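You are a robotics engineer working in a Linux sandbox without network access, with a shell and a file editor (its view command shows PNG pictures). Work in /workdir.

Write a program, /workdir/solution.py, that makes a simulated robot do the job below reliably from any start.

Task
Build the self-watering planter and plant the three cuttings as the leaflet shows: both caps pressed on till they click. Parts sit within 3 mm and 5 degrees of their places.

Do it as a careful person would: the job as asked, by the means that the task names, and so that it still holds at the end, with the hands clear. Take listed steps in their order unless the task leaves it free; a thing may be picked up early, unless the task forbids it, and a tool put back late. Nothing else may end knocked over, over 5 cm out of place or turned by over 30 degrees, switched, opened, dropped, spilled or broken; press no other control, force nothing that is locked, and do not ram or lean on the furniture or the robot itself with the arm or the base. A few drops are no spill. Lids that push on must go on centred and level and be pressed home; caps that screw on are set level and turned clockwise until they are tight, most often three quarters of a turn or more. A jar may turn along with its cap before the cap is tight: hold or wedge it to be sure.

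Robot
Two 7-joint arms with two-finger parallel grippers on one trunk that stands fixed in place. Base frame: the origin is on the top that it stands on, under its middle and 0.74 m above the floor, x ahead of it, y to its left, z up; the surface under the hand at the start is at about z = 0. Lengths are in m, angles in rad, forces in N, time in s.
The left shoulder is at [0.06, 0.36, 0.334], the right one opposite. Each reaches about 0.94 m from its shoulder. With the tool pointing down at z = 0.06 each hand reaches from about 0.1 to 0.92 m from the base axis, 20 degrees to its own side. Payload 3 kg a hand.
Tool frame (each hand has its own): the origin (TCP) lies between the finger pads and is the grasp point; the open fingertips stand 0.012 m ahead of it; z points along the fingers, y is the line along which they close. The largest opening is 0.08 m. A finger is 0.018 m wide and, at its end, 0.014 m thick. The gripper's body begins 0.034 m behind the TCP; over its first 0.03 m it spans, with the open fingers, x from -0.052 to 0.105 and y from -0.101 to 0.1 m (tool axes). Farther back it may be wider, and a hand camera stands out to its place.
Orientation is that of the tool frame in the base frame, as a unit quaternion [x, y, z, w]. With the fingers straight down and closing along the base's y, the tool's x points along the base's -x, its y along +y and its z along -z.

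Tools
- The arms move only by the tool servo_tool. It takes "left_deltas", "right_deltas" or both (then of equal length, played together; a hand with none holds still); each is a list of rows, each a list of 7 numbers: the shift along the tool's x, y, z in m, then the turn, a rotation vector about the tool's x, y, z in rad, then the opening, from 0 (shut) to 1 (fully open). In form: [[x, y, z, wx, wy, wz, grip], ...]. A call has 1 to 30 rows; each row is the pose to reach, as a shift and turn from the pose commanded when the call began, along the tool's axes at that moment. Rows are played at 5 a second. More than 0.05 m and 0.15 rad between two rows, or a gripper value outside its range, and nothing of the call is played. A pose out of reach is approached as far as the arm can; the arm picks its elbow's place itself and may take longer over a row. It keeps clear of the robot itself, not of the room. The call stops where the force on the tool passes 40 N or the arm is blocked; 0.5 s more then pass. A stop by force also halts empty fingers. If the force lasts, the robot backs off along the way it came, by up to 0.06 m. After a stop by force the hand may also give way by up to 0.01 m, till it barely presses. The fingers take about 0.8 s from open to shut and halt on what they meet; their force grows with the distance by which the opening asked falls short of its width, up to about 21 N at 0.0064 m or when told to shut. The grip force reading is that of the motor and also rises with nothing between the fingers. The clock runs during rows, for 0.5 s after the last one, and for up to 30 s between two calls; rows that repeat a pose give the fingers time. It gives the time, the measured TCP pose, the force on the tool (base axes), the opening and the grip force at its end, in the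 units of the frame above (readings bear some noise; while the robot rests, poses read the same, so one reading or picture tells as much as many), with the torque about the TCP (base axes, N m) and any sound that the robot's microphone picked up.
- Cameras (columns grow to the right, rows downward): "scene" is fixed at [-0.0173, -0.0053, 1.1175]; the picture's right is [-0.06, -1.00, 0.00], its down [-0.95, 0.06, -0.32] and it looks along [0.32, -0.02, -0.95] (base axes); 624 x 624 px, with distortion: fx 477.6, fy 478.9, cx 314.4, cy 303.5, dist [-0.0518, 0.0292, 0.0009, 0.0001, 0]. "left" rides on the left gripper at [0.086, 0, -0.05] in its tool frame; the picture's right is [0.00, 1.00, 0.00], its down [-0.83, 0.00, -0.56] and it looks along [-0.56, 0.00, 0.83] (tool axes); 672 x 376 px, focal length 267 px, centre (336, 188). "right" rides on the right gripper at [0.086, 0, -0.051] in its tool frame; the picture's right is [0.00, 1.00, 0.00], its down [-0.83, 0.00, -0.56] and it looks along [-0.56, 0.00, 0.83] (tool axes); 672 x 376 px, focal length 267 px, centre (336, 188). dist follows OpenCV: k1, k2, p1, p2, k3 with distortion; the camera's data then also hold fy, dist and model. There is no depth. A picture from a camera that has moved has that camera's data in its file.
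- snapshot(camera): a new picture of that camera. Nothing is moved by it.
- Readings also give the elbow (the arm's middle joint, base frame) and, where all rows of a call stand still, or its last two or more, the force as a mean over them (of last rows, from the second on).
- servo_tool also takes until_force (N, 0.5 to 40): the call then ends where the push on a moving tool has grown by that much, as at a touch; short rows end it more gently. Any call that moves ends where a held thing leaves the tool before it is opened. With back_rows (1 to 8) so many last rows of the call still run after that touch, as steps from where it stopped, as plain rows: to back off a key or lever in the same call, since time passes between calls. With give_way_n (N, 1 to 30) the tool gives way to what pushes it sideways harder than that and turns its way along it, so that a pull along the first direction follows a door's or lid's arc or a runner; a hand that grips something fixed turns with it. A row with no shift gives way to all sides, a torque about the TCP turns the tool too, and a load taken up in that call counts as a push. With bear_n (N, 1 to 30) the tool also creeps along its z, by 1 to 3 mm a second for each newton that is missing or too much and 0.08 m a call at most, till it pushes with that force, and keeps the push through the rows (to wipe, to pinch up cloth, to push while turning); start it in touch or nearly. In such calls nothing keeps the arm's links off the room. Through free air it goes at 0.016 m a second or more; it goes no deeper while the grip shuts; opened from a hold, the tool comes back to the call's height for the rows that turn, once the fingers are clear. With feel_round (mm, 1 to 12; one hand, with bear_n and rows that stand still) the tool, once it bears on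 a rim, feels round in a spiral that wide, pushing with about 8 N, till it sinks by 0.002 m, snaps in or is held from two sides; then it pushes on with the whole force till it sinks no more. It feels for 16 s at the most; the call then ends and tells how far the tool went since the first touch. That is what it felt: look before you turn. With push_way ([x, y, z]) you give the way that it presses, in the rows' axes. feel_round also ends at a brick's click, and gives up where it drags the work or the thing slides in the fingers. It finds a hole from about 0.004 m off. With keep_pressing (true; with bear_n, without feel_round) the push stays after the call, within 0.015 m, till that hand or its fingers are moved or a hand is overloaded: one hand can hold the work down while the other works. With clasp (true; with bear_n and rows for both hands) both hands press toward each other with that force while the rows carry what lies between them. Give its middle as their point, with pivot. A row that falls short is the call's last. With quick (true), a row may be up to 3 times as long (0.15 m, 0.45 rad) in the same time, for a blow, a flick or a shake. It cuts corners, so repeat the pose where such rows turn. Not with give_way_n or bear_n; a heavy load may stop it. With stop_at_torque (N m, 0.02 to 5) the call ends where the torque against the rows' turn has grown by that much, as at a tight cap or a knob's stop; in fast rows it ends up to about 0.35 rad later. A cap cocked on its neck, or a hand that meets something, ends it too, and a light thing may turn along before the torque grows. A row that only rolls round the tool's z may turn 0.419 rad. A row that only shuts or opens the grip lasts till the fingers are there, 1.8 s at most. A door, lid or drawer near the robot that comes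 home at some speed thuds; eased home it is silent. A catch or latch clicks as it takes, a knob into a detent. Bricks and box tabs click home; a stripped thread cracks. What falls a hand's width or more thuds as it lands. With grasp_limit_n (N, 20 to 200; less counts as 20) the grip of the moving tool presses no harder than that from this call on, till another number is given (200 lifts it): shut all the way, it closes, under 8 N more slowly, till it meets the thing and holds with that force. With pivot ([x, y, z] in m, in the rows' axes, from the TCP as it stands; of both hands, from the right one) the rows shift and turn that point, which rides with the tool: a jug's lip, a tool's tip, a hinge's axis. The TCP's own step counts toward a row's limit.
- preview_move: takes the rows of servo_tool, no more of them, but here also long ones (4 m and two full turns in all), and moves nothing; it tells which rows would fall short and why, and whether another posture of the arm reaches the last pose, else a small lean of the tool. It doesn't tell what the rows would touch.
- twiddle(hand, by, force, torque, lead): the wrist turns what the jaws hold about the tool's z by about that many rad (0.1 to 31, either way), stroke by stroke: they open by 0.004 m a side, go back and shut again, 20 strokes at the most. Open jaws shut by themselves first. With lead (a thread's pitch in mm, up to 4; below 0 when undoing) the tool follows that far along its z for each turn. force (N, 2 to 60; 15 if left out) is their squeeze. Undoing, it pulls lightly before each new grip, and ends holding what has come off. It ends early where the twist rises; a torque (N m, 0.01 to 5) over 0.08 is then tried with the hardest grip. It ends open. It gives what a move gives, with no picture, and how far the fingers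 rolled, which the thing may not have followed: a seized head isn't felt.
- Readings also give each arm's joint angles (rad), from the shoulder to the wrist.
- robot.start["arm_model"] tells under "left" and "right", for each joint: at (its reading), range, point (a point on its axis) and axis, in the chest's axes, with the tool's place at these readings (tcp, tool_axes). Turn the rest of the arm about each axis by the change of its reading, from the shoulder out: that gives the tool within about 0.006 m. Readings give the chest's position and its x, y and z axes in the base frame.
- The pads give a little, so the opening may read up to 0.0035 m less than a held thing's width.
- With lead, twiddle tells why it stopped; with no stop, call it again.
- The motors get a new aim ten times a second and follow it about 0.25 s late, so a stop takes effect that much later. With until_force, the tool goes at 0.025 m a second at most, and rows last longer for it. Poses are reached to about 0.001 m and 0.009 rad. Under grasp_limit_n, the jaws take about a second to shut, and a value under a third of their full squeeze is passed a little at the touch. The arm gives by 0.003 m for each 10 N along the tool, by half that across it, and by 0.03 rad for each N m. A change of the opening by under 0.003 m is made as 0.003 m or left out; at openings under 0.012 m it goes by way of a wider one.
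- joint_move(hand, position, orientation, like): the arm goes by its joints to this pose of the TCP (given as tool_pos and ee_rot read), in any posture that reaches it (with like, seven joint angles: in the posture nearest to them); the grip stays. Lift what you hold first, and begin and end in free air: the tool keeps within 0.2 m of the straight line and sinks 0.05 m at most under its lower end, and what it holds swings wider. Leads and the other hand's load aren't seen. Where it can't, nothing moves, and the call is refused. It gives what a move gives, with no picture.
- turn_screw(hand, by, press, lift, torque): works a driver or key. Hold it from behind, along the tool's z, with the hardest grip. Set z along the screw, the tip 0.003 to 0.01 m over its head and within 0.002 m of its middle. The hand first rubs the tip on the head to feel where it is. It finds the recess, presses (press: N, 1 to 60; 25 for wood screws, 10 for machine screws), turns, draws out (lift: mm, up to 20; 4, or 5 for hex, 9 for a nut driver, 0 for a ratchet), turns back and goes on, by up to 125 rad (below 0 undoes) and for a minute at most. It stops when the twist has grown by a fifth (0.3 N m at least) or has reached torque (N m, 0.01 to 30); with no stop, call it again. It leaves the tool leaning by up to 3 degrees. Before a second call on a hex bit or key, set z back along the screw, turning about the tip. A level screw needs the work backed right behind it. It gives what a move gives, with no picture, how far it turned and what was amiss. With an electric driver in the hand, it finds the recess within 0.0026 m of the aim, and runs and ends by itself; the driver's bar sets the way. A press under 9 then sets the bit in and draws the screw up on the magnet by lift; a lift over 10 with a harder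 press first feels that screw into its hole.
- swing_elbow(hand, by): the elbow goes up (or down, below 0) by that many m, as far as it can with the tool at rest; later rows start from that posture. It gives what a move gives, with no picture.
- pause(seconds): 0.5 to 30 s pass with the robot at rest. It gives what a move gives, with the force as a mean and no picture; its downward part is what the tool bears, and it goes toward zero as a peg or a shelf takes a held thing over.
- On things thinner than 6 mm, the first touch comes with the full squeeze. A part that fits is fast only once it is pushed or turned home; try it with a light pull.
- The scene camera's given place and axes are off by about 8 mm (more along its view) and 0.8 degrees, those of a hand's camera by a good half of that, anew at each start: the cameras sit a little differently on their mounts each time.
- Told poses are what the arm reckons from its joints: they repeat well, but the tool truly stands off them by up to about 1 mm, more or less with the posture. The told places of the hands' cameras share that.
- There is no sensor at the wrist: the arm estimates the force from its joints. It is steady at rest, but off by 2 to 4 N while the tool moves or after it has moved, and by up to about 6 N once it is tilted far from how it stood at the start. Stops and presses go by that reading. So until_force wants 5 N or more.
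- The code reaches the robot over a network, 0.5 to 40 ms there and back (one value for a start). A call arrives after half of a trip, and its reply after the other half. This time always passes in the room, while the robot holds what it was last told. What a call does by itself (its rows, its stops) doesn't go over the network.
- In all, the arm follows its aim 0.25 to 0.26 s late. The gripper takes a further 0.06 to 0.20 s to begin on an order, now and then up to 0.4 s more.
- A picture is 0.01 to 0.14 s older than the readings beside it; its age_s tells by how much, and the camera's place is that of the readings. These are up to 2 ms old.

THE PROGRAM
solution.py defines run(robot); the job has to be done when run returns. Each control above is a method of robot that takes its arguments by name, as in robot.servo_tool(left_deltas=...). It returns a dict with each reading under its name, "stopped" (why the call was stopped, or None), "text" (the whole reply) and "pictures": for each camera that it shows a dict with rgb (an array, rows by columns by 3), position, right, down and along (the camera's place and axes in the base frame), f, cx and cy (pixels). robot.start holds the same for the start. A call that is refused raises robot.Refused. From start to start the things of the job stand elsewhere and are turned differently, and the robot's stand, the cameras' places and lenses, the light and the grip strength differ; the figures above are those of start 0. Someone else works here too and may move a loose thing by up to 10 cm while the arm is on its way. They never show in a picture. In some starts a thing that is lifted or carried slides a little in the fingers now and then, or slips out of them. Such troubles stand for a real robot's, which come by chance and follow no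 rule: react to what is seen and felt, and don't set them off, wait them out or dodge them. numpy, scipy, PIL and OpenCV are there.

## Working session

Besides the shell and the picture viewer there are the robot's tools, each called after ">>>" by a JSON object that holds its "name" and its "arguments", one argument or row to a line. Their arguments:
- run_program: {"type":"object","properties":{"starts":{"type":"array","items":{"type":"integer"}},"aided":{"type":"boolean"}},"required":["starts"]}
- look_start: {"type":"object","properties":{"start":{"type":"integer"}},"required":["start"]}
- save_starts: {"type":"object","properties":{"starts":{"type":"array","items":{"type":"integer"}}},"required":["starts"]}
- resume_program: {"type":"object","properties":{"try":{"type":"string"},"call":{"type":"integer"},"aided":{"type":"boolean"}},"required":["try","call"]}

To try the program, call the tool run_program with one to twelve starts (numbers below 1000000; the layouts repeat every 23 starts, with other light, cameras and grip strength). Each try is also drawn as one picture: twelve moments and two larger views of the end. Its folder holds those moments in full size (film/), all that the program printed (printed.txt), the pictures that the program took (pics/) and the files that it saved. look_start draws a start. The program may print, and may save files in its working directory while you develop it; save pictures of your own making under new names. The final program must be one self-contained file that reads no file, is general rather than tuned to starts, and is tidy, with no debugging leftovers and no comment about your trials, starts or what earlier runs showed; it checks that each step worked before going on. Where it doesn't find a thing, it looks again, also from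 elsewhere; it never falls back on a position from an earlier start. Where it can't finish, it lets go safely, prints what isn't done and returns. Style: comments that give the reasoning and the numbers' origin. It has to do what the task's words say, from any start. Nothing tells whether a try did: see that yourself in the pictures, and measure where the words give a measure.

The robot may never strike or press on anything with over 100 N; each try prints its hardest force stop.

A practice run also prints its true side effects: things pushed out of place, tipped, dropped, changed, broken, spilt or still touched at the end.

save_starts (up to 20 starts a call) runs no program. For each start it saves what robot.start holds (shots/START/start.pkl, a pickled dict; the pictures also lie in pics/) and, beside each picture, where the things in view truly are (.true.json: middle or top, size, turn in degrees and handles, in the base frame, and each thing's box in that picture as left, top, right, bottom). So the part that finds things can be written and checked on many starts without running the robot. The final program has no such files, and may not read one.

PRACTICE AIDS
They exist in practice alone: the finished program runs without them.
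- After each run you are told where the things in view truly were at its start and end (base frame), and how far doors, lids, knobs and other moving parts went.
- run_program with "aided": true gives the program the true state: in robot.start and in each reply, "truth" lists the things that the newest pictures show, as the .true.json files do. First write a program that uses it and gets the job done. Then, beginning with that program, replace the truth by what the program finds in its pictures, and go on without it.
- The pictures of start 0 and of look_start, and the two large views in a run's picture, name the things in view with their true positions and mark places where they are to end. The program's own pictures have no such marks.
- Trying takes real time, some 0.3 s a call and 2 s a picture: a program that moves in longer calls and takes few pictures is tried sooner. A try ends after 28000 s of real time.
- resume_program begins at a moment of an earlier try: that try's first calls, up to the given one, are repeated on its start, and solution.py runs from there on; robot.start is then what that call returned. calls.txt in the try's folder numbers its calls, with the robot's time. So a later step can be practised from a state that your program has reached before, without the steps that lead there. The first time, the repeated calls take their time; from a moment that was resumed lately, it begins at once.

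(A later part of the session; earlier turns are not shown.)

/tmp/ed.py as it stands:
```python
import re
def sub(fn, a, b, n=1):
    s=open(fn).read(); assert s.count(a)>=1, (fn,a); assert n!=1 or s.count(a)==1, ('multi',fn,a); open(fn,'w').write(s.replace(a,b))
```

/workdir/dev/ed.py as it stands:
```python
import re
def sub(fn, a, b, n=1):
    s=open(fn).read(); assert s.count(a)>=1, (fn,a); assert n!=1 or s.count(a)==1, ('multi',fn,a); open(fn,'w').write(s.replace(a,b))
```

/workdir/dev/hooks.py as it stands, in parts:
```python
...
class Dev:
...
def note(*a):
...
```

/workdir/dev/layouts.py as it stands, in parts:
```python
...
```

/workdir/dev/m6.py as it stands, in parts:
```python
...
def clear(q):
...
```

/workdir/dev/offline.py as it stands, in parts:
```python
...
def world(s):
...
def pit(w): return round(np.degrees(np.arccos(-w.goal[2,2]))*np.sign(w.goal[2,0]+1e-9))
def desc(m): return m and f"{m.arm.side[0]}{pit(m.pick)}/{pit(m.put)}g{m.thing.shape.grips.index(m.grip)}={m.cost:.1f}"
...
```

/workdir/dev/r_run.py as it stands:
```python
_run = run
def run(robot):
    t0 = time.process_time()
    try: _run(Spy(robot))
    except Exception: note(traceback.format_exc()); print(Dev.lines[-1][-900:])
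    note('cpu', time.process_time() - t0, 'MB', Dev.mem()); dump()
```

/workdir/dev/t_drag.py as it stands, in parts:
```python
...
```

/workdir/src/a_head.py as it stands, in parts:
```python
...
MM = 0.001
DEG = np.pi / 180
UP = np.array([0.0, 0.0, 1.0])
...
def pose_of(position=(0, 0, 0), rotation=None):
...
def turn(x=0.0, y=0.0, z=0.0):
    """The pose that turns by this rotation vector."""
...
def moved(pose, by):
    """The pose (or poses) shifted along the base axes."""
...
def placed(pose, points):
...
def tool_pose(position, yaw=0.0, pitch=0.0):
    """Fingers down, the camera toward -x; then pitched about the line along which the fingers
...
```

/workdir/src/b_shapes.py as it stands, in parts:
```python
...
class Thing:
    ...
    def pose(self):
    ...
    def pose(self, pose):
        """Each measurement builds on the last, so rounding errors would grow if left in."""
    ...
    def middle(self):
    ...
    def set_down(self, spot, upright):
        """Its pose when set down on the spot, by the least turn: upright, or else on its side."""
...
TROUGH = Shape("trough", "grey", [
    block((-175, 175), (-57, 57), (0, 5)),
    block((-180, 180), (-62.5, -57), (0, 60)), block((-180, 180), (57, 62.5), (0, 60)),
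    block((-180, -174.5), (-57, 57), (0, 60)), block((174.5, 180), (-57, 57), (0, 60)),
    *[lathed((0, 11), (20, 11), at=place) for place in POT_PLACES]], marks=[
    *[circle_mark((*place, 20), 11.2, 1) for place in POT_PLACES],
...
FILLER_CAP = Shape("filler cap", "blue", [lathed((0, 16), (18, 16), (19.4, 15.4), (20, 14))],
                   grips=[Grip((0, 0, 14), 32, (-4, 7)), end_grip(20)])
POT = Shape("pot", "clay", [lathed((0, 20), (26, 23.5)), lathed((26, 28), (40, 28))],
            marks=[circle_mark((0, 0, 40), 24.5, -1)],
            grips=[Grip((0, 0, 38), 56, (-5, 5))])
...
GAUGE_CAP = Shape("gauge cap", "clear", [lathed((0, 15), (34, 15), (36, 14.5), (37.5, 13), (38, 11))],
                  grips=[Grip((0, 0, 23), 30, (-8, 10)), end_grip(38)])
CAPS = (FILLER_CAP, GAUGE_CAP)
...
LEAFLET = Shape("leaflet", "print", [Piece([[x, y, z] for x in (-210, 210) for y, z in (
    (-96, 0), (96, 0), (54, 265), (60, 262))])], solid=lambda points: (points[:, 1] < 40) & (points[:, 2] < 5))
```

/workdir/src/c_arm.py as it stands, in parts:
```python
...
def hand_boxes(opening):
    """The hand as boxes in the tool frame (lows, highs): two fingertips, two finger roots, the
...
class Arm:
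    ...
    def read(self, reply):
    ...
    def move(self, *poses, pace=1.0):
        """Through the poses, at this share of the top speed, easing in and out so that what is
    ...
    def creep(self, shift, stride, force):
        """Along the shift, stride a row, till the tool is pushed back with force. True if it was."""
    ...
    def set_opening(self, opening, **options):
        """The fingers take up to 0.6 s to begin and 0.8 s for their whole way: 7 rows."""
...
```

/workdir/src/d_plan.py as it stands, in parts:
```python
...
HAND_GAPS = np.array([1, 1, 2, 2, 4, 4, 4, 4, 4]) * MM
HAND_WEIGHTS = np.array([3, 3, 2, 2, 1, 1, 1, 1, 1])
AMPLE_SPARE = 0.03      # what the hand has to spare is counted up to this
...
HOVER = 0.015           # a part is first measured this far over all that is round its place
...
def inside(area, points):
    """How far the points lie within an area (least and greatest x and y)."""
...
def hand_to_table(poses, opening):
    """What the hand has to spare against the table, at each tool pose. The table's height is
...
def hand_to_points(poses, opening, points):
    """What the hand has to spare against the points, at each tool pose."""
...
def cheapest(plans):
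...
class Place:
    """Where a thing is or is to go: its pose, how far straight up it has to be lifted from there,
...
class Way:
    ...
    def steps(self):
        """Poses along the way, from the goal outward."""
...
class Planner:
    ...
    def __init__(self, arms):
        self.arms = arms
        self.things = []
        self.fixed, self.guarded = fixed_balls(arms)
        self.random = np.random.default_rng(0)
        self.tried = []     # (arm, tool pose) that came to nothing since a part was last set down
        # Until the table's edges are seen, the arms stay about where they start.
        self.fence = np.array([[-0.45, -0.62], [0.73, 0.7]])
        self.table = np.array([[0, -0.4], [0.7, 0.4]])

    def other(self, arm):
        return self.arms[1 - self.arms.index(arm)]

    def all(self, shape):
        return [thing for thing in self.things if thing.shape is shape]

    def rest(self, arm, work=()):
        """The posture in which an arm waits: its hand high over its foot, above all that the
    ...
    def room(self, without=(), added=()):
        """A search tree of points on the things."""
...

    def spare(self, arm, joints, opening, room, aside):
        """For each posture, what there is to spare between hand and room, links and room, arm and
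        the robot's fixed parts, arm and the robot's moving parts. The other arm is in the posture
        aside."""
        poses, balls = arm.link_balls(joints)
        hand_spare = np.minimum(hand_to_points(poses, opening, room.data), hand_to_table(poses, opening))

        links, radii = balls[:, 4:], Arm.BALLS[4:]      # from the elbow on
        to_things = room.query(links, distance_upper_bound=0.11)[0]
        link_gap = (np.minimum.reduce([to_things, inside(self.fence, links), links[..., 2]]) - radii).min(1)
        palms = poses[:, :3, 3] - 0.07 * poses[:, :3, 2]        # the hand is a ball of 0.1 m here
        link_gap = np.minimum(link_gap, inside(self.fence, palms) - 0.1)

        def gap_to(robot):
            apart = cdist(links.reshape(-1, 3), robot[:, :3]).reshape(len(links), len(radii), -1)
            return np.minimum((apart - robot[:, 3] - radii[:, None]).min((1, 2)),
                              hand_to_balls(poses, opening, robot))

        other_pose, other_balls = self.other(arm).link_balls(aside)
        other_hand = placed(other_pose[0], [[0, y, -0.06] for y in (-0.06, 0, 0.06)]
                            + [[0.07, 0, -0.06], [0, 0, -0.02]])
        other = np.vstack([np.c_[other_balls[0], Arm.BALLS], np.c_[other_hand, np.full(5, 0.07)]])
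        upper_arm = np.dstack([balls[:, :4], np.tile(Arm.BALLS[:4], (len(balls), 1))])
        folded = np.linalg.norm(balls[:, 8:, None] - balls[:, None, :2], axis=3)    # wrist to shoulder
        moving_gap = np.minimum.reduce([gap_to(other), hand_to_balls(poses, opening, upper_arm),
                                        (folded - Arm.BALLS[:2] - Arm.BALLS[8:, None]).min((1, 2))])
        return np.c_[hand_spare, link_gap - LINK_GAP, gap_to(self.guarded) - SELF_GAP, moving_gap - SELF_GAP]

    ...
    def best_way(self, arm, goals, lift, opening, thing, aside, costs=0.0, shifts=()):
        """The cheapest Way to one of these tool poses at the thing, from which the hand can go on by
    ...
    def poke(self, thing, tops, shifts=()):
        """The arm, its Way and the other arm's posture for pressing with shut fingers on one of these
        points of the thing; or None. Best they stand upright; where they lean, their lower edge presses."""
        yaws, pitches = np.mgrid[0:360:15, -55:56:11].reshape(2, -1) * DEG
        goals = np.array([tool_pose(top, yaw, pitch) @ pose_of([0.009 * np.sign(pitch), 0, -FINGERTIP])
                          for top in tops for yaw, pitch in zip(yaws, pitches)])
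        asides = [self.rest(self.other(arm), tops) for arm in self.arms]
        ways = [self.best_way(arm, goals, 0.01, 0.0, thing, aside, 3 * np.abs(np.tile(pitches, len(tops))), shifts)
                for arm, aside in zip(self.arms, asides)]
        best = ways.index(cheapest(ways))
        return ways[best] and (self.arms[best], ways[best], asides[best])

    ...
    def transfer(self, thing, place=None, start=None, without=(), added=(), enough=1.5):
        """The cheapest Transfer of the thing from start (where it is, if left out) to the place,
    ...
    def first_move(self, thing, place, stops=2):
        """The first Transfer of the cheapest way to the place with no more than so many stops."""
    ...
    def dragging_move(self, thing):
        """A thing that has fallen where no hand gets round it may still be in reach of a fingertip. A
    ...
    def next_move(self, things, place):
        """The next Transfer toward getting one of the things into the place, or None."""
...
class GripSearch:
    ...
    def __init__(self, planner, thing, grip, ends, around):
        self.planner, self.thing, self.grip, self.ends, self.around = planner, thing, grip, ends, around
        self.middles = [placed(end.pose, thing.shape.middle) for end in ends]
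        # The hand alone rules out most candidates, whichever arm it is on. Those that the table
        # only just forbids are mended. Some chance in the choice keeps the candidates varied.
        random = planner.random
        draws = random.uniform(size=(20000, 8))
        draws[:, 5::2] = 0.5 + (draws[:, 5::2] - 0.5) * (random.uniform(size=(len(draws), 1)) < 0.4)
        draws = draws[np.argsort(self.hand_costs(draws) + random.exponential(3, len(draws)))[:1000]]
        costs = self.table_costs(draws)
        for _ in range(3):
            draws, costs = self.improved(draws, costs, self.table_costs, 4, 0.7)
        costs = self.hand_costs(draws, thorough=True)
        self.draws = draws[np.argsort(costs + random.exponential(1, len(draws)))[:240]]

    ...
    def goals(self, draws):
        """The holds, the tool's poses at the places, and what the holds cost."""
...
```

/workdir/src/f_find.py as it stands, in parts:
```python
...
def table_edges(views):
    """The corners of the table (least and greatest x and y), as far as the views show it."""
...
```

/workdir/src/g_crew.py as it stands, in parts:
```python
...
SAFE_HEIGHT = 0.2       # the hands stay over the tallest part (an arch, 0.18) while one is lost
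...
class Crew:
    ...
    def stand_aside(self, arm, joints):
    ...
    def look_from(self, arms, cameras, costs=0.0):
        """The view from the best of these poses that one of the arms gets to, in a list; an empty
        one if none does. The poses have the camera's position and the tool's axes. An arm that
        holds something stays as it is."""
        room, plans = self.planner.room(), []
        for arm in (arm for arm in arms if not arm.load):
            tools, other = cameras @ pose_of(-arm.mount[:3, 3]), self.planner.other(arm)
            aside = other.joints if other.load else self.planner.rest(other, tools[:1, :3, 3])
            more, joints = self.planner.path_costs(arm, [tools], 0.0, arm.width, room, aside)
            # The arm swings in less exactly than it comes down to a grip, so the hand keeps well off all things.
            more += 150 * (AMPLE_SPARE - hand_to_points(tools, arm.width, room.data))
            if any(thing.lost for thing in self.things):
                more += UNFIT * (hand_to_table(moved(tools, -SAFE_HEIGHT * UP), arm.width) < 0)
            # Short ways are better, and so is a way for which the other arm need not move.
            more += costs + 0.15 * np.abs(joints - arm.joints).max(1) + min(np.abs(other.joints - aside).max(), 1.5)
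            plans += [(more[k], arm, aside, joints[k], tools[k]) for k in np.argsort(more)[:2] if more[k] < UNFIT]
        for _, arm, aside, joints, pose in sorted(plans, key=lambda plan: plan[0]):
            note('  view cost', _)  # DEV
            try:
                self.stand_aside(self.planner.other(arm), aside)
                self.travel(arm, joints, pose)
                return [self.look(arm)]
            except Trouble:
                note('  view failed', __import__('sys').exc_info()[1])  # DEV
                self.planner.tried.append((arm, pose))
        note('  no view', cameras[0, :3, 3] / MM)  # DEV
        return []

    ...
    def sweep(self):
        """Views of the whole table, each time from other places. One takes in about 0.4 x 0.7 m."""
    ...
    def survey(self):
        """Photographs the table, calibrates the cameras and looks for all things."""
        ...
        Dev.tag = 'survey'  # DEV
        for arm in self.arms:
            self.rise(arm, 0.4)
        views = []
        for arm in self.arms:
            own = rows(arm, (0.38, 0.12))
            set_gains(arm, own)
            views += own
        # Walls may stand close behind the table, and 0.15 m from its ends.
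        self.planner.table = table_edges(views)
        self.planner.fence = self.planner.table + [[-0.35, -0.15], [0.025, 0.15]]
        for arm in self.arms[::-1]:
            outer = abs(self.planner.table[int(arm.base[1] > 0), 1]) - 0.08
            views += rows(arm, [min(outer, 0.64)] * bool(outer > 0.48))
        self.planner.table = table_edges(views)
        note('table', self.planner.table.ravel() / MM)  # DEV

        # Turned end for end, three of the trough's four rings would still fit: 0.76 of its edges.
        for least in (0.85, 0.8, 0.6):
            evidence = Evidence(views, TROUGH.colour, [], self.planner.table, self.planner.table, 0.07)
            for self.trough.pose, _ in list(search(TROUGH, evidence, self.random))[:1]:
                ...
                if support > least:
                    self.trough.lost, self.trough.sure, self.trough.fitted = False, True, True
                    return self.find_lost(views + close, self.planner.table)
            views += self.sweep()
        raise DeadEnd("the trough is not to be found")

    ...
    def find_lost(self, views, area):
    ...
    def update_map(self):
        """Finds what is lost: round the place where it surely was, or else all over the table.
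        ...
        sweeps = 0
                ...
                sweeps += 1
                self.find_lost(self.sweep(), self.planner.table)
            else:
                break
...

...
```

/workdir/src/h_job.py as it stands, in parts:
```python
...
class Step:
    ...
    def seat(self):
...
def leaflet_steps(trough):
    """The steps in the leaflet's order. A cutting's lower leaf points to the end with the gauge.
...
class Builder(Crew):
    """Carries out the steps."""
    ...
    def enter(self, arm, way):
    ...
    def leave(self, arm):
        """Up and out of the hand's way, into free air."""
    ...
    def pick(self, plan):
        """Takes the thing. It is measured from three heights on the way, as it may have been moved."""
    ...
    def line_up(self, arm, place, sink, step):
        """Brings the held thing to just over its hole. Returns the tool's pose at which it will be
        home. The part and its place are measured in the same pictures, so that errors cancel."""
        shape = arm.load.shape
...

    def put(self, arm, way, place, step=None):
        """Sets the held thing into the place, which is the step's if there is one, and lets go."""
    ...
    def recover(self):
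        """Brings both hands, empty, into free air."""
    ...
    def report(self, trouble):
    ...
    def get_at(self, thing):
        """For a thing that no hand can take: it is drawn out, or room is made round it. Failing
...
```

```bash
cd /workdir && cp -r src bak/src_run052 && grep -n "hand_to_table\|\.fence\|end_grip" src/*.py dev/offline.py dev/why2.py dev/t_topple.py dev/t_drag.py && cat dev/offline.py dev/t_topple.py
```

```text
src/b_shapes.py:95:def end_grip(length):
src/b_shapes.py:226:             grips=[Grip((0, 0, 29), 12, (-11, 10)), end_grip(36)])
src/b_shapes.py:228:                   grips=[Grip((0, 0, 14), 32, (-4, 7)), end_grip(20)])
src/b_shapes.py:242:                  grips=[Grip((0, 0, 23), 30, (-8, 10)), end_grip(38)])
src/d_plan.py:63:def hand_to_table(poses, opening):
src/d_plan.py:174:        self.fence = np.array([[-0.45, -0.62], [0.73, 0.7]])
src/d_plan.py:205:        hand_spare = np.minimum(hand_to_points(poses, opening, room.data), hand_to_table(poses, opening))
src/d_plan.py:209:        link_gap = (np.minimum.reduce([to_things, inside(self.fence, links), links[..., 2]]) - radii).min(1)
src/d_plan.py:211:        link_gap = np.minimum(link_gap, inside(self.fence, palms) - 0.1)
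src/d_plan.py:233:                                  inside(self.fence, points), points[..., 2]]).min(1)
src/d_plan.py:303:                   hand_to_table(pose[None], opening)[0] / 2) > -0.006
src/d_plan.py:594:        spares = [hand_to_table(poses, opening) for poses, opening in zip(self.goals(draws)[1], self.grip.openings)]
src/d_plan.py:600:            spares = [hand_to_table(poses, opening)]
src/g_crew.py:91:                more += UNFIT * (hand_to_table(moved(tools, -SAFE_HEIGHT * UP), arm.width) < 0)
src/g_crew.py:167:        self.planner.fence = self.planner.table + [[-0.35, -0.15], [0.025, 0.15]]
dev/offline.py:14:    P.table=np.array([[-.1,yt-.645],[.727 if s==9 else .777,yt+.665]]);P.fence=P.table+[[-.35,-.15],[.025,.15]]
from layouts import *
class FR: pass
def world(s):
    T=[thing_of(t) for t in recs(s)]
    has=lambda sh:[t for t in T if t.shape is sh]
    A=has(ARCH)
    if not has(BOARD):
        p=A[0].pose.copy();p[:3,3]=(A[0].pose[:3,3]+A[1].pose[:3,3])/2*[1,1,0];T.append(Thing(BOARD,p@pose_of([0,-.085,0])))
    yt=round((has(BOARD)[0].pose[1,3]+.345)/.1)*.1
    if not has(TROUGH): T.append(Thing(TROUGH,pose_of([.245 if s==9 else .295,yt,0])@turn(z=-90*DEG)))
    if not has(LEAFLET): T.append(Thing(LEAFLET,pose_of([.665,yt-.03,0])@turn(z=-90*DEG)))
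    r=FR();r.start=pickle.load(open(f'/workdir/shots/{s}/start.pkl','rb'))
    arms=[Arm(r,'left'),Arm(r,'right')];P=Planner(arms);P.things=T
    P.table=np.array([[-.1,yt-.645],[.727 if s==9 else .777,yt+.665]]);P.fence=P.table+[[-.35,-.15],[.025,.15]]
    for a in arms:a.joints=P.rest(a)
    return P
def pit(w): return round(np.degrees(np.arccos(-w.goal[2,2]))*np.sign(w.goal[2,0]+1e-9))
def desc(m): return m and f"{m.arm.side[0]}{pit(m.pick)}/{pit(m.put)}g{m.thing.shape.grips.index(m.grip)}={m.cost:.1f}"
if __name__=='__main__':
  for a in sys.argv[1:]:
    s,x,y=map(int,a.split(','));P=world(s);t=min(P.things,key=lambda t:np.linalg.norm(t.middle[:2]-np.array([x,y])*MM));out=[]
    for k in range(3): t0=time.time();m=P.transfer(t);out+=[desc(m),f'{time.time()-t0:.1f}s']
    print(a,t.shape.name,*out,flush=True)
# is there a plan for a part that has toppled near where it stood?  usage: t_topple.py seed layouts...
from offline import *
def case(s,k,rng):
    P=world(s); steps=leaflet_steps(P.all(TROUGH)[0])
    for st in steps[:k]:
        loose=[t for t in P.all(st.shape) if not t.fitted]
        t=min(loose,key=lambda t:np.linalg.norm(t.middle-st.seat[:3,3])); t.pose=st.seat; t.fitted=True; st.thing=t
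    st=steps[k]; loose=[t for t in P.all(st.shape) if not t.fitted]
    t=min(loose,key=lambda t:np.linalg.norm(t.middle-st.seat[:3,3]))
    room=P.room([t]); B=P.all(BOARD)[0]; mid=t.middle*[1,1,0]
    for _ in range(200):
        a=rng.uniform(0,2*np.pi); spot=mid+rng.normal(size=3)*[.012,.012,0]+np.array([np.cos(a),np.sin(a),0])*t.shape.height*.4
        on=(np.abs(placed(inverse(B.pose),spot)[:2])<[.125,.115]).all()
        q=Thing(t.shape,turn(z=a)@turn(y=np.pi/2)@turn(z=np.pi/2 if t.shape in (ARCH,CUTTING) else 0))
        pose=q.set_down(spot+on*.02*UP,False)
        pts=placed(pose,np.vstack([p.skin for p in t.shape.body])); high=pts[pts[:,2]>on*.02+.004]
        if room.query(high)[0].min()>.0025 and (cdist(pts,P.fixed[:,:3])-P.fixed[:,3]).min()>-.003 and inside(P.table,pts).min()>0:
            t.pose=pose; return P,st,t,on
    return None
if __name__=='__main__':
  seed=int(sys.argv[1])
  for s in map(int,sys.argv[2:]):
    for k in range(17):
        rng=np.random.default_rng([seed,s,k])
        P=world(s); steps=leaflet_steps(P.all(TROUGH)[0])
        if k>=len(steps) or steps[k].shape in (DECK,): continue
        c=case(s,k,rng)
        if not c: print(s,k,steps[k].shape.name,'no room',flush=True); continue
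        P,st,t,on=c; t0=time.time(); m=P.next_move([t],st.place)
        kind='NONE' if not m else 'push' if isinstance(m.place,Push) else 'clear' if m.thing is not t else 'direct' if m.place.lift==st.place.lift else 'stop'
        print(s,k,t.shape.name,(t.middle/MM).round(),'board' if on else '',kind,m and round(m.cost,1),f'{time.time()-t0:.0f}s',flush=True)
```

```bash
cd /workdir && ./py - <<'E'
from ed import sub
f='src/d_plan.py'
sub(f,'''def hand_to_table(poses, opening):
    """What the hand has to spare against the table, at each tool pose. The table's height is
    known best of all, so this counts three times."""
    lows, highs = hand_boxes(opening)
    heights = (poses[:, None, 2, 3] + poses[:, 2, :3] @ (lows + highs).T / 2
               - np.abs(poses[:, 2, :3]) @ (highs - lows).T / 2)
    return 3 * ((heights - HAND_GAPS) * HAND_WEIGHTS).min(1)
''','''def hand_to_bounds(poses, opening, fence):
    """What the hand has to spare against the table and the fence, at each tool pose. The table's
    height is known best of all, so that counts three times."""
    lows, highs = hand_boxes(opening)
    middles = poses[:, :3, 3:] + poses[:, :3, :3] @ (lows + highs).T / 2
    halves = np.abs(poses[:, :3, :3]) @ (highs - lows).T / 2
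    to_fence = (np.diff(fence, axis=0).T / 2 - np.abs(middles[:, :2] - fence.mean(0)[:, None]) - halves[:, :2]).min(1)
    to_table = middles[:, 2] - halves[:, 2]
    return (np.minimum(to_fence - HAND_GAPS, 3 * (to_table - HAND_GAPS)) * HAND_WEIGHTS).min(1)
''')
sub(f,'''        hand_spare = np.minimum(hand_to_points(poses, opening, room.data), hand_to_table(poses, opening))
''','''        hand_spare = self.hand_spare(poses, opening, room)
''')
sub(f,'''        palms = poses[:, :3, 3] - 0.07 * poses[:, :3, 2]        # the hand is a ball of 0.1 m here
        link_gap = np.minimum(link_gap, inside(self.fence, palms) - 0.1)
''','')
sub(f,'''    def spare(self, arm, joints, opening, room, aside):
''','''    def hand_spare(self, poses, opening, room):
        return np.minimum(hand_to_points(poses, opening, room.data), hand_to_bounds(poses, opening, self.fence))

    def spare(self, arm, joints, opening, room, aside):
''')
sub(f,'''                   hand_to_table(pose[None], opening)[0] / 2) > -0.006''','''                   hand_to_bounds(pose[None], opening, self.fence)[0] / 2) > -0.006''')
sub(f,'''        spares = [hand_to_table(poses, opening) for poses, opening in zip(self.goals(draws)[1], self.grip.openings)]
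''','''        spares = [hand_to_bounds(poses, opening, self.planner.fence)
                  for poses, opening in zip(self.goals(draws)[1], self.grip.openings)]
''')
sub(f,'''            spares = [hand_to_table(poses, opening)]''','''            spares = [hand_to_bounds(poses, opening, self.planner.fence)]''')
sub(f,'''np.mgrid[0:360:15, -55:56:11]''','''np.mgrid[0:360:15, -66:67:11]''')
sub(f,'''        self.table = np.array([[0, -0.4], [0.7, 0.4]])
''','''        self.table = np.array([[0, -0.4], [0.7, 0.4]])

    def set_table(self, corners):
        """A wall stands 20 mm behind the table, whose last 4 mm do not show in its colour. Others
        may stand 0.15 m from its ends."""
        self.table, self.fence = corners, corners + [[-0.35, -0.15], [0.024, 0.15]]
''')
s=open(f).read(); s=s.replace('table_costs','bounds_costs').replace('Those that the table\n        # only just forbids are mended','Those that table or\n        # wall only just forbid are mended'); open(f,'w').write(s)
f='src/g_crew.py'
sub(f,'''            more += 150 * (AMPLE_SPARE - hand_to_points(tools, arm.width, room.data))
''','''            more += 150 * (AMPLE_SPARE - self.planner.hand_spare(tools, arm.width, room))
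''')
sub(f,'''(hand_to_table(moved(tools, -SAFE_HEIGHT * UP), arm.width) < 0)''','''(hand_to_bounds(moved(tools, -SAFE_HEIGHT * UP), arm.width, self.planner.fence) < 0)''')
sub(f,'''        # Walls may stand close behind the table, and 0.15 m from its ends.
        self.planner.table = table_edges(views)
        self.planner.fence = self.planner.table + [[-0.35, -0.15], [0.025, 0.15]]
''','''        self.planner.set_table(table_edges(views))
''')
sub(f,'''        self.planner.table = table_edges(views)
        note('table',''','''        self.planner.set_table(table_edges(views))
        note('table0',''')
sub(f,'''                    self.trough.lost, self.trough.sure, self.trough.fitted = False, True, True
''','''                    self.trough.lost, self.trough.sure, self.trough.fitted = False, True, True
                    self.planner.set_table(table_edges(views))      # now to 3 mm instead of 12
                    note('table', self.planner.table.ravel() / MM)  # DEV
''')
sub(f,'''                self.find_lost(self.sweep(), self.planner.table)
            else:''','''                self.find_lost(self.sweep(), self.planner.table + [[-0.04], [0.04]])    # it may overhang an edge
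            else:''')
E
grep -n "def sub" -A8 dev/ed.py; sed -n 150,180p src/g_crew.py; sed -n 575,612p src/d_plan.py; sed -i 's/P.table=np.array(\[\[-.1,yt-.645\],\[.727 if s==9 else .777,yt+.665\]\]);P.fence=.*/P.set_table(np.array([[-.064,yt-.646],[.726 if s==9 else .776,yt+.647]]))/' dev/offline.py; sed -i 's/hand_to_table(\([a-z]*\),\([a-z]*\))/hand_to_bounds(\1,\2,P.fence)/' dev/why2.py; grep -n "hand_to_table" dev/*.py
```

```text
2:def sub(fn, a, b, n=1):
3-    s=open(fn).read(); assert s.count(a)>=1, (fn,a); assert n!=1 or s.count(a)==1, ('multi',fn,a); open(fn,'w').write(s.replace(a,b))
        """Photographs the table, calibrates the cameras and looks for all things."""
        def rows(arm, ys):
            """The near row looks back to the robot's feet, the far one out to the table's edge."""
            poses = [tool_pose([x, y * np.sign(arm.base[1]), 0.45], 0, pitch * DEG) for k, y in enumerate(ys)
                     for x, pitch in ((0.47, 20), (0.33, 45))[::1 - 2 * (k % 2)]]
            return [view for pose in poses for view in self.look_from([arm], pose[None])]

        Dev.tag = 'survey'  # DEV
        for arm in self.arms:
            self.rise(arm, 0.4)
        views = []
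        for arm in self.arms:
            own = rows(arm, (0.38, 0.12))
            set_gains(arm, own)
            views += own
        self.planner.set_table(table_edges(views))
        for arm in self.arms[::-1]:
            outer = abs(self.planner.table[int(arm.base[1] > 0), 1]) - 0.08
            views += rows(arm, [min(outer, 0.64)] * bool(outer > 0.48))
        self.planner.set_table(table_edges(views))
        note('table0', self.planner.table.ravel() / MM)  # DEV

        # Turned end for end, three of the trough's four rings would still fit: 0.76 of its edges.
        for least in (0.85, 0.8, 0.6):
            evidence = Evidence(views, TROUGH.colour, [], self.planner.table, self.planner.table, 0.07)
            for self.trough.pose, _ in list(search(TROUGH, evidence, self.random))[:1]:
                Dev.tag = 'calib'  # DEV
                close = [view for arm in self.arms for side in np.sign(arm.base[1:2])
                         for x, y, z, yaw, pitch in TROUGH_VIEWS for view in self.look_from([arm], tool_pose(
                             self.trough.pose[:3, 3] + [x, side * y, z], side * yaw * DEG, pitch * DEG)[None])]
                support = calibrate(self.trough, close)
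            draws, costs = self.improved(draws, costs, self.bounds_costs, 4, 0.7)
        costs = self.hand_costs(draws, thorough=True)
        self.draws = draws[np.argsort(costs + random.exponential(1, len(draws)))[:240]]

    def improved(self, draws, costs, cost_of, tries, size):
        """Each candidate, or the best of so many random changes of it if that is better."""
        random, shape = self.planner.random, (len(draws), tries, len(self.CHANGES))
        changes = size * self.CHANGES * random.normal(size=shape) * (random.uniform(size=shape) < 0.6)
        changed = draws[:, None] + changes
        changed[..., self.BOUNDED] = changed[..., self.BOUNDED].clip(0, 1)
        found = cost_of(changed.reshape(-1, shape[2])).reshape(-1, tries)
        best = changed[np.arange(len(draws)), found.argmin(1)]
        return np.where((found.min(1) < costs)[:, None], best, draws), np.minimum(costs, found.min(1))

    def bred(self, cost_of, enough):
        """The best candidate after some generations, and its cost."""
        draws, costs = self.draws, cost_of(self.draws)
        for generation in range(12):
            keep = np.argsort(costs)[:max(12 - generation, 4)]
            draws, costs = draws[keep], costs[keep]
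            hopeless = costs[0] > UNFIT and costs[0] % UNFIT > 100 / (1 + generation)
            if (generation > 1 and costs[0] < enough) or (generation > 3 and hopeless):
                break
            draws, costs = self.improved(draws, costs, cost_of, 12, 0.85 ** generation)
        return draws[[costs.argmin()]], costs.min()

    def bounds_costs(self, draws):
        spares = [hand_to_bounds(poses, opening, self.planner.fence)
                  for poses, opening in zip(self.goals(draws)[1], self.grip.openings)]
        return strain(np.min(spares, 0) / LIKED_SPARE[0])

    def hand_costs(self, draws, thorough=False):
        holds, goals, costs = self.goals(draws)
        for poses, opening in zip(goals, self.grip.openings):
            spares = [hand_to_bounds(poses, opening, self.planner.fence)]
            if thorough:
                spares += [hand_to_points(poses, opening, self.around.data), self.own_spare(holds),
                           hand_to_balls(poses, opening, self.planner.guarded) - SELF_GAP]
dev/r_probe.py:22:            if k < 1 or k + 24 > len(rs) or not ok[:k + 24].all() or (R.slack(q[k:k + 24]) < LEAST_SLACK * 1.5).any() or hand_to_table(poses[k:k + 1], R.width)[0] < 0: continue
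dev/t_drag3.py:14:    print(yaw,pitch,round(c[0],1),(P.spare(arm,jj,0.,room,aside)/MM).round(),'table',(hand_to_table(g,0.)/MM).round(),np.round(per))
```

```bash
cd /workdir && cat > dev/t_wall.py <<'E'
# plans for parts at the back wall.  usage: t_wall.py seed n
from offline import *
def case(s,shape,rng,gap=None,a=None,y=None):
    P=world(s); steps=leaflet_steps(P.all(TROUGH)[0]); k=[st.shape for st in steps].index(shape)
    for st in steps[:k]:
        loose=[t for t in P.all(st.shape) if not t.fitted]
        t=min(loose,key=lambda t:np.linalg.norm(t.middle-st.seat[:3,3])); t.pose=st.seat; t.fitted=True; st.thing=t
    t=P.all(shape)[0]; L=P.all(LEAFLET)[0]; wall=P.fence[1,0]
    a=rng.choice([np.pi/2,rng.uniform(0,np.pi)])+np.pi*rng.integers(2) if a is None else a
    gap=(0 if abs(np.cos(a))<1e-3 else rng.uniform(0,.03)) if gap is None else gap
    while y is None or abs(y-L.middle[1])<.27: y=rng.uniform(*(P.table[:,1]+[.04,-.04]))
    q=Thing(shape,turn(z=a)@turn(y=np.pi/2)@turn(z=rng.uniform(0,7))); pose=q.set_down(np.array([0,y,0]),False)
    t.pose=moved(pose,[wall-gap-placed(pose,shape.corners)[:,0].max(),0,0])
    return P,steps[k],t,a,gap,y-L.middle[1]
if __name__=='__main__':
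  for n in range(int(sys.argv[2])):
    rng=np.random.default_rng([int(sys.argv[1]),n]); s=int(rng.integers(23)); shape=[GAUGE_CAP,FILLER_CAP,GAUGE_CAP,FILLER_CAP,POT][n%5]
    P,st,t,a,gap,dy=case(s,shape,rng); t0=time.time(); m=P.next_move([t],st.place); d=None if m else P.dragging_move(t)
    print(n,s,shape.name,(t.middle/MM).round(),f'yaw {a/DEG:.0f} gap {gap/MM:.0f} dy {dy/MM:.0f}:',desc(m) if m else d and f'drag {(d[1]/MM).round()} p{pit(d[0][1])} {d[0][1].cost:.1f}',f'{time.time()-t0:.0f}s',flush=True)
E
export OMP_NUM_THREADS=1; (timeout 280 ./py dev/t_wall.py 0 15 > /tmp/e0.txt 2>&1 &  timeout 280 ./py dev/t_wall.py 1 15 > /tmp/e1.txt 2>&1; wait); cat /tmp/e0.txt /tmp/e1.txt
```

```text
0 19 gauge cap [777. 380.  15.] yaw 49 gap 0 dy 410: drag [-46. -19.   0.] p-33 2.0 19s
1 12 filler cap [ 754. -535.   16.] yaw 100 gap 29 dy -505: r47/47g1=5.9 12s
2 22 gauge cap [ 785. -230.   15.] yaw 90 gap 0 dy -400: drag [-46. -19.   0.] p66 5.5 34s
3 11 filler cap [775. 371.  16.] yaw 335 gap 10 dy 301: drag [-46.  19.   0.] p66 4.0 28s
4 10 pot [758. 530.  28.] yaw 221 gap 13 dy 407: l57/-34g0=2.6 3s
5 16 gauge cap [ 785. -338.   15.] yaw 90 gap 0 dy -408: None 41s
6 10 filler cap [784. 594.  16.] yaw 270 gap 0 dy 471: drag [-46. -19.   0.] p-44 3.2 24s
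7 18 gauge cap [785. 414.  15.] yaw 270 gap 0 dy 444: drag [-46.  19.   0.] p66 4.5 20s
8 7 filler cap [780. 360.  16.] yaw 140 gap 2 dy 303: None 53s
9 5 pot [759. 614.  28.] yaw 177 gap 20 dy 565: l54/-36g0=1.5 2s
10 6 gauge cap [ 785. -479.   15.] yaw 270 gap 0 dy -499: drag [-46.  19.   0.] p66 4.2 20s
11 3 filler cap [780. 467.  16.] yaw 32 gap 4 dy 662: drag [-46. -19.   0.] p-33 2.6 17s
0 10 gauge cap [750. 598.  15.] yaw 171 gap 28 dy 475: l46/-44g0=1.2 1s
1 11 filler cap [ 784. -316.   16.] yaw 270 gap 0 dy -386: r9/9g0=0.1 7s
2 14 gauge cap [785. 491.  15.] yaw 90 gap 0 dy 418: l-33/-33g1=11.0 96s
3 10 filler cap [784. 700.  16.] yaw 270 gap 0 dy 577: l-32/-32g1=12.2 45s
4 13 pot [772. 508.  28.] yaw 270 gap 0 dy 438: drag [-46.  19.   0.] p-33 1.8 18s
5 18 gauge cap [ 785. -542.   15.] yaw 270 gap 0 dy -512: drag [-46. -19.   0.] p66 3.6 23s
6 16 filler cap [784. 575.  16.] yaw 270 gap 0 dy 505: drag [-46.  19.   0.] p-44 3.1 22s
7 17 gauge cap [785. 351.  15.] yaw 270 gap 0 dy 527: drag [-46. -19.   0.] p66 5.2 17s
```

```bash
cd /workdir && cat > dev/r_wall2.py <<'E'
# lay caps against the back wall, forget them, and let the program fetch them
Dev.most_calls, Dev.most_troubles = 1500, 12
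def to_wall(self, thing, a, y, gap):
    wall = round(self.planner.fence[1, 0] / .05) * .05
    q = Thing(thing.shape, turn(z=a) @ turn(y=np.pi / 2)); pose = q.set_down(np.array([wall - 0.085, y, 0]), False)
    place = Place(pose, HOVER, 1)
    for _ in range(4):
        self.update_map()
        plan = self.planner.first_move(thing, place)
        if not plan: return False
        self.pick(plan); self.put(plan.arm, plan.put, plan.place)
        if plan.place is place: break
    self.update_map()
    xs = placed(thing.pose, thing.shape.corners)[:, 0]
    arm = self.arms[int(y < self.trough.middle[1])]
    start = tool_pose([xs.min() - 0.02, thing.middle[1], 0.021], 0, -22 * DEG)
    way = self.planner.best_way(arm, start[None], 0.04, 0.0, thing, self.planner.rest(self.planner.other(arm)))
    self.stand_aside(self.planner.other(arm), self.planner.rest(self.planner.other(arm)))
    arm.set_opening(0); self.enter(arm, way); arm.move(way.above, way.goal, pace=0.3)
    arm.creep(np.array([wall - gap - xs.max() + 0.0075, 0, 0]), 0.0015, 6)
    arm.move(way.goal, pace=0.2); self.leave(arm)
    self.planner.tried.clear()
    thing.pose = moved(thing.pose, [-0.15, 0, 0]); thing.lost, thing.sure, thing.set_here = True, True, False
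    return True
def build(self):
    self.survey()
    rnd = np.random.default_rng(int(self.robot.start['pictures']['left']['rgb'].sum()))
    for t in self.things:
        if t.shape not in CAPS and not t.lost: t.sure = True
    self.update_map()
    L = self.planner.all(LEAFLET)[0]
    for shape, a in Dev.cases:
        thing = self.planner.all(shape)[0]
        a = rnd.uniform(0, 360) if a is None else a + 180 * rnd.integers(2)
        y = L.middle[1] + rnd.choice([-1, 1]) * rnd.uniform(0.34, 0.52)
        try:
            if not to_wall(self, thing, a * DEG, y, 0.0 if a % 180 == 90 else rnd.uniform(0, 0.015)): print('no setup'); continue
        except Trouble as e:
            print('setup', e); self.report(e); self.recover(); continue
        note('CASE', shape.name, a, y); n0 = self.robot.n; first = None
        step = [s for s in self.steps if s.shape is shape][0]
        for k in range(8):
            try:
                self.update_map()
                first = first or (Dev.rec(thing), Dev.err(thing))
                note('STATE', Dev.rec(thing), Dev.err(thing))
                plan = self.planner.next_move([thing], step.place)
                if plan and plan.thing is thing and plan.place is step.place: print('fetchable', shape.name, first, k, self.robot.n - n0); break
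                if not plan: self.get_at(thing); continue
                note('PLAN', plan.thing.shape.name, plan.arm.side, plan.thing.middle / MM, 'g', plan.thing.shape.grips.index(plan.grip), Dev.pit(plan.pick), Dev.pit(plan.put), plan.cost)
                self.pick(plan); self.put(plan.arm, plan.put, plan.place)
                if plan.thing is thing: print('fetched', shape.name, first, k, self.robot.n - n0); break
            except DeadEnd as e: print('dead', e); return
            except Trouble as e: self.report(e); self.recover()
        else: print('FAILED', shape.name, first); return
Builder.build = build
def finish(self): self.recover()
Builder.finish = finish
Dev.cases = [(GAUGE_CAP, 90), (FILLER_CAP, 90), (GAUGE_CAP, None)]
E
./build dev/r_wall2.py dev/r_run.py
```

```text
2809 solution.py
```

>>> {"name": "run_program", "arguments": {
  "starts": [20,16],
  "aided": true
}}

```text
start 20: the program ran to its end; ended at 188 s after 127 calls; force stops 0; side effects: none; picture: runs/054_start20/film.png
truly, at the start (base frame, m): planter deck middle [0.343, 0.468, 0.018], turned 2.0 degrees; wick middle [0.127, 0.135, 0.018], turned 107.0 degrees; inner pot middle [0.416, 0.275, 0.02], turned 0.0 degrees; pothos cutting middle [0.499, 0.094, 0.06], turned 101.0 degrees; wick middle [0.161, -0.021, 0.018], turned -29.0 degrees; inner pot middle [0.132, 0.206, 0.02], turned 81.0 degrees; pothos cutting middle [0.526, -0.135, 0.06], turned 114.0 degrees; wick middle [0.145, 0.055, 0.018], turned 56.0 degrees; inner pot middle [0.413, 0.118, 0.02], turned 57.0 degrees; pothos cutting middle [0.3, -0.341, 0.06], turned 29.0 degrees; gauge tube middle [0.056, -0.159, 0.048], turned 121.0 degrees; gauge float middle [0.235, -0.19, 0.058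], turned -90.0 degrees; cane arch middle [0.415, -0.083, 0.092], turned -90.0 degrees; cane arch middle [0.415, -0.208, 0.092], turned -90.0 degrees; filler cap middle [0.328, 0.582, 0.01], turned 28.0 degrees; gauge cap middle [0.21, 0.59, 0.015], turned -133.0 degrees
truly, at the end (base frame, m): planter deck middle [0.343, 0.468, 0.018], turned 2.0 degrees; wick middle [0.127, 0.135, 0.018], turned 107.0 degrees; inner pot middle [0.416, 0.275, 0.02], turned 0.0 degrees; pothos cutting middle [0.499, 0.094, 0.06], turned 101.0 degrees; wick middle [0.161, -0.021, 0.018], turned -29.0 degrees; inner pot middle [0.132, 0.206, 0.02], turned 81.0 degrees; pothos cutting middle [0.526, -0.135, 0.06], turned 114.0 degrees; wick middle [0.145, 0.055, 0.018], turned 56.0 degrees; inner pot middle [0.413, 0.118, 0.02], turned 57.0 degrees; pothos cutting middle [0.3, -0.341, 0.06], turned 29.0 degrees; gauge tube middle [0.056, -0.159, 0.048], turned 121.0 degrees; gauge float middle [0.235, -0.19, 0.058], turned -90.0 degrees; cane arch middle [0.415, -0.083, 0.092], turned -90.0 degrees; cane arch middle [0.415, -0.208, 0.092], turned -90.0 degrees; filler cap middle [0.328, 0.582, 0.01], turned 28.0 degrees; gauge cap middle [0.21, 0.59, 0.015], turned -133.0 degrees
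no setup
no setup
no setup

start 16: the program ran to its end; ended at 172 s after 119 calls; force stops 0; side effects: none; picture: runs/054_start16/film.png
truly, at the start (base frame, m): planter deck middle [0.417, 0.424, 0.018], turned -178.0 degrees; wick middle [0.134, 0.103, 0.018], turned 107.0 degrees; inner pot middle [0.423, 0.244, 0.02], turned 128.0 degrees; pothos cutting middle [0.507, -0.367, 0.06], turned -110.0 degrees; wick middle [0.388, -0.403, 0.018], turned 123.0 degrees; inner pot middle [0.503, -0.112, 0.02], turned 158.0 degrees; pothos cutting middle [0.566, -0.237, 0.06], turned 99.0 degrees; wick middle [0.168, 0.078, 0.018], turned -36.0 degrees; inner pot middle [0.49, 0.06, 0.02], turned 135.0 degrees; pothos cutting middle [0.338, -0.461, 0.06], turned 163.0 degrees; gauge tube middle [0.151, -0.231, 0.048], turned -94.0 degrees; gauge float middle [0.225, -0.275, 0.058], turned -90.0 degrees; cane arch middle [0.406, -0.169, 0.092], turned -90.0 degrees; cane arch middle [0.405, -0.294, 0.092], turned -90.0 degrees; filler cap middle [0.203, 0.406, 0.01], turned 5.0 degrees; gauge cap middle [0.152, 0.239, 0.015], turned 122.0 degrees
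truly, at the end (base frame, m): planter deck middle [0.417, 0.424, 0.018], turned -178.0 degrees; wick middle [0.134, 0.103, 0.018], turned 107.0 degrees; inner pot middle [0.423, 0.244, 0.02], turned 128.0 degrees; pothos cutting middle [0.507, -0.367, 0.06], turned -110.0 degrees; wick middle [0.388, -0.403, 0.018], turned 123.0 degrees; inner pot middle [0.503, -0.112, 0.02], turned 158.0 degrees; pothos cutting middle [0.566, -0.237, 0.06], turned 99.0 degrees; wick middle [0.168, 0.078, 0.018], turned -36.0 degrees; inner pot middle [0.49, 0.06, 0.02], turned 135.0 degrees; pothos cutting middle [0.338, -0.461, 0.06], turned 163.0 degrees; gauge tube middle [0.151, -0.231, 0.048], turned -94.0 degrees; gauge float middle [0.225, -0.275, 0.058], turned -90.0 degrees; cane arch middle [0.406, -0.169, 0.092], turned -90.0 degrees; cane arch middle [0.405, -0.294, 0.092], turned -90.0 degrees; filler cap middle [0.203, 0.406, 0.01], turned 5.0 degrees; gauge cap middle [0.152, 0.239, 0.015], turned 122.0 degrees
no setup
no setup
no setup
```

```bash
cd /workdir && ./py - <<'E'
from ed import sub
f='dev/r_wall2.py'
sub(f,'''    q = Thing(thing.shape, turn(z=a) @ turn(y=np.pi / 2)); pose = q.set_down(np.array([wall - 0.085, y, 0]), False)
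    place = Place(pose, HOVER, 1)
    for _ in range(4):
        self.update_map()
        plan = self.planner.first_move(thing, place)
        if not plan: return False
''','''    spot = np.array([wall - 0.085, y, 0])
    def place_for(spin, flip):
        pose = Thing(thing.shape, thing.pose @ turn(z=spin)).set_down(spot, False) @ turn(z=-spin) if not thing.standing else Thing(thing.shape, turn(y=np.pi / 2) @ turn(z=spin)).set_down(spot, False)
        return Place(pose_of(spot) @ turn(z=a + flip - np.arctan2(pose[1, 2], pose[0, 2])) @ pose_of(-spot) @ pose, HOVER, 1)
    for _ in range(4):
        self.update_map()
        places = [place_for(s, f) for f in (0, np.pi) for s in (np.arange(4) * np.pi / 2 if thing.standing else [0])]
        plan = cheapest(self.planner.transfer(thing, p) for p in places)
        place = plan and plan.place
        if not plan or plan.cost > 8:
            plan = self.planner.first_move(thing, Place(thing.set_down(np.array([0.55, y * 0.3 + 0.7 * self.planner.all(LEAFLET)[0].middle[1] + 0.25 * np.sign(y - self.trough.middle[1]), 0]), False), HOVER, 0, spot=True))
        if not plan: return False
''')
sub(f,'''        y = L.middle[1] + rnd.choice([-1, 1]) * rnd.uniform(0.34, 0.52)''','''        y = L.middle[1] + np.sign(thing.middle[1] - L.middle[1]) * rnd.uniform(0.34, 0.5)''')
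E
./build dev/r_wall2.py dev/r_run.py
```

```text
2815 solution.py
```

>>> {"name": "run_program", "arguments": {
  "starts": [3,16],
  "aided": true
}}

```text
start 3: the program ran to its end; ended at 601 s after 402 calls; force stops 0; side effects: none; picture: runs/055_start3/film.png
truly, at the start (base frame, m): planter deck middle [0.37, 0.185, 0.018], turned -2.0 degrees; wick middle [0.459, -0.273, 0.018], turned 166.0 degrees; inner pot middle [0.167, 0.059, 0.02], turned -14.0 degrees; wick middle [0.432, -0.141, 0.018], turned 103.0 degrees; inner pot middle [0.443, -0.043, 0.02], turned 143.0 degrees; pothos cutting middle [0.445, -0.642, 0.06], turned 14.0 degrees; wick middle [0.157, -0.269, 0.018], turned -14.0 degrees; inner pot middle [0.113, -0.129, 0.02], turned -88.0 degrees; pothos cutting middle [0.509, -0.451, 0.06], turned -9.0 degrees; gauge tube middle [0.201, -0.135, 0.048], turned -95.0 degrees; cane arch middle [0.415, -0.382, 0.092], turned -90.0 degrees; cane arch middle [0.415, -0.507, 0.092], turned -90.0 degrees; filler cap middle [0.282, 0.373, 0.01], turned 20.0 degrees; gauge cap middle [0.507, 0.305, 0.015], turned -46.0 degrees; leaflet middle [0.639, -0.195, 0.133], turned -92.0 degrees; parts board middle [0.33, -0.445, 0.015], turned -90.0 degrees
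truly, at the end (base frame, m): planter deck middle [0.37, 0.185, 0.018], turned -2.0 degrees; wick middle [0.459, -0.273, 0.018], turned 166.0 degrees; inner pot middle [0.167, 0.059, 0.02], turned -14.0 degrees; wick middle [0.432, -0.141, 0.018], turned 103.0 degrees; inner pot middle [0.443, -0.043, 0.02], turned 143.0 degrees; pothos cutting middle [0.445, -0.642, 0.06], turned 14.0 degrees; wick middle [0.157, -0.269, 0.018], turned -14.0 degrees; inner pot middle [0.113, -0.129, 0.02], turned -88.0 degrees; pothos cutting middle [0.509, -0.451, 0.06], turned -9.0 degrees; gauge tube middle [0.201, -0.135, 0.048], turned -95.0 degrees; gauge float middle [0.235, -0.49, 0.058], turned -90.0 degrees; cane arch middle [0.415, -0.382, 0.092], turned -90.0 degrees; cane arch middle [0.415, -0.507, 0.092], turned -90.0 degrees; filler cap middle [0.282, 0.373, 0.01], turned 20.0 degrees; gauge cap middle [0.786, 0.253, 0.013], turned 180.0 degrees
dead the gauge cap is not to be found

start 16: the program ran to its end; ended at 185 s after 128 calls; force stops 0; side effects: none; picture: runs/055_start16/film.png
truly, at the start (base frame, m): planter deck middle [0.417, 0.424, 0.018], turned -178.0 degrees; wick middle [0.134, 0.103, 0.018], turned 107.0 degrees; inner pot middle [0.423, 0.244, 0.02], turned 128.0 degrees; pothos cutting middle [0.507, -0.367, 0.06], turned -110.0 degrees; wick middle [0.388, -0.403, 0.018], turned 123.0 degrees; inner pot middle [0.503, -0.112, 0.02], turned 158.0 degrees; pothos cutting middle [0.566, -0.237, 0.06], turned 99.0 degrees; wick middle [0.168, 0.078, 0.018], turned -36.0 degrees; inner pot middle [0.49, 0.06, 0.02], turned 135.0 degrees; pothos cutting middle [0.338, -0.461, 0.06], turned 163.0 degrees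; gauge tube middle [0.151, -0.231, 0.048], turned -94.0 degrees; gauge float middle [0.225, -0.275, 0.058], turned -90.0 degrees; cane arch middle [0.406, -0.169, 0.092], turned -90.0 degrees; cane arch middle [0.405, -0.294, 0.092], turned -90.0 degrees; filler cap middle [0.203, 0.406, 0.01], turned 5.0 degrees; gauge cap middle [0.152, 0.239, 0.015], turned 122.0 degrees
truly, at the end (base frame, m): planter deck middle [0.417, 0.424, 0.018], turned -178.0 degrees; wick middle [0.134, 0.103, 0.018], turned 107.0 degrees; inner pot middle [0.423, 0.244, 0.02], turned 128.0 degrees; wick middle [0.168, 0.078, 0.018], turned -36.0 degrees; inner pot middle [0.49, 0.06, 0.02], turned 135.0 degrees; gauge tube middle [0.151, -0.231, 0.048], turned -94.0 degrees; gauge float middle [0.225, -0.275, 0.058], turned -90.0 degrees; cane arch middle [0.406, -0.169, 0.092], turned -90.0 degrees; filler cap middle [0.203, 0.406, 0.01], turned 5.0 degrees; gauge cap middle [0.152, 0.239, 0.015], turned 122.0 degrees; planter trough middle [0.295, 0.1, 0.03], turned -90.0 degrees
no setup
no setup
no setup
```

```bash
cd /workdir; grep -v "view cost\|arrived" runs/055_start3/log.txt | sed -n '/CASE/,$p' | cut -c1-200 | head -40; cat dev/show.py | head -40
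```

```text
[234s #149] CASE gauge cap 270 0.25
[239s #152]   posture left [-5.  -0.   5.   0.  -0.9  0.1  0.2] [ 0.2  0.1 -0.   2.2 -0.2  0.5 -0.4]
[256s #167] find gauge cap None None 0.50/0.13@391,460,19/0 0.45/0.13@441,461,19/0 None
[285s #184]   posture right [-9.5 -0.1  9.7  0.1 -0.4 -0.   0.2] [ 0.3  0.   0.   1.8 -0.3  1.2 -1.8]
[319s #210]   posture right [-5.9  0.   6.2  0.  -1.4  0.1  0.7] [ 0.7  0.1 -0.   1.8 -0.2  1.  -0.8]
[320s #211]   posture right [-10.5  -0.1  10.6   0.3  -0.8  -0.3   0.3] [ 0.7  0.1 -0.   1.9 -0.3  0.9 -1.6]
[322s #212]   posture right [-13.7   0.   13.5  -0.1   0.6   0.2  -0.8] [ 0.8 -0.   0.   2.  -0.3  0.8 -2.3]
[361s #240] find gauge cap None None  None
[409s #272]   posture right [-4.8  0.1  3.8  0.2  1.8 -1.2 -1.9] [ 2.7 -0.6 -0.1  2.5 -0.5  1.6 -0.9]
[453s #303]   posture right [-5.  -0.   5.2  0.  -0.9  0.   0.4] [ 1.3  0.1  0.   2.1  0.   1.1 -0.2]
[454s #304]   posture right [-9.3 -0.1  9.3  0.1 -0.2  0.1  0.5] [1.4 0.  0.  2.2 0.1 1.1 0.5]
[496s #326]   posture left [ 4.8  1.1 -1.   0.3 -1.7 -3.3  1.6] [-1.6 -1.1  0.3  2.3  1.1  2.1  1.5]
[512s #339] find gauge cap None None 0.71/0.14@643,-544,129/31 0.60/0.14@641,-550,123/0 None
[578s #385]   posture right [ 6.   0.  -5.6 -0.1 -0.3 -0.1  0.3] [ 0.5 -0.1  0.   1.6 -0.   1.6 -0.9]
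[601s #402] find gauge cap None None  None
[601s #402] cpu 149.79 MB 355
# ./py dev/show.py run start tagsubstr|#n,n [scale] [x0,y0,x1,y1] : views with the model edges of the map as it was at the NEXT view
from rv import *
r=(int(sys.argv[1]),int(sys.argv[2]));key=sys.argv[3];sc=int(sys.argv[4]) if len(sys.argv)>4 else 2
box=tuple(map(int,sys.argv[5].split(','))) if len(sys.argv)>5 and sys.argv[5]!='-' else None
cols=int(sys.argv[6]) if len(sys.argv)>6 else 3
V,A,T=run_views(r,err=True);ims=[]
for k,v in enumerate(V):
    if (key[0]=='#' and str(v.n) in key[1:].split(',')) or (key[0]!='#' and key in v.tag):
        v.arm.camera_error=v.e['err']
        th=[t for t in v.things if not t.held]
        if v.held:
            nx=V[k+1].e if k+1<len(V) and V[k+1].e['held'] else v.e
            th.append(Thing(v.held.shape,v.tool@nx['hold']))
        im=draw(v,[] if os.environ.get('RAW') else [t for t in th if t.shape not in(LEAFLET,)],sc,box);cv2.putText(im,f'{v.n} {v.tag}',(3,14),0,.5,(0,255,255));ims.append(im)
mont(ims,cols)
```

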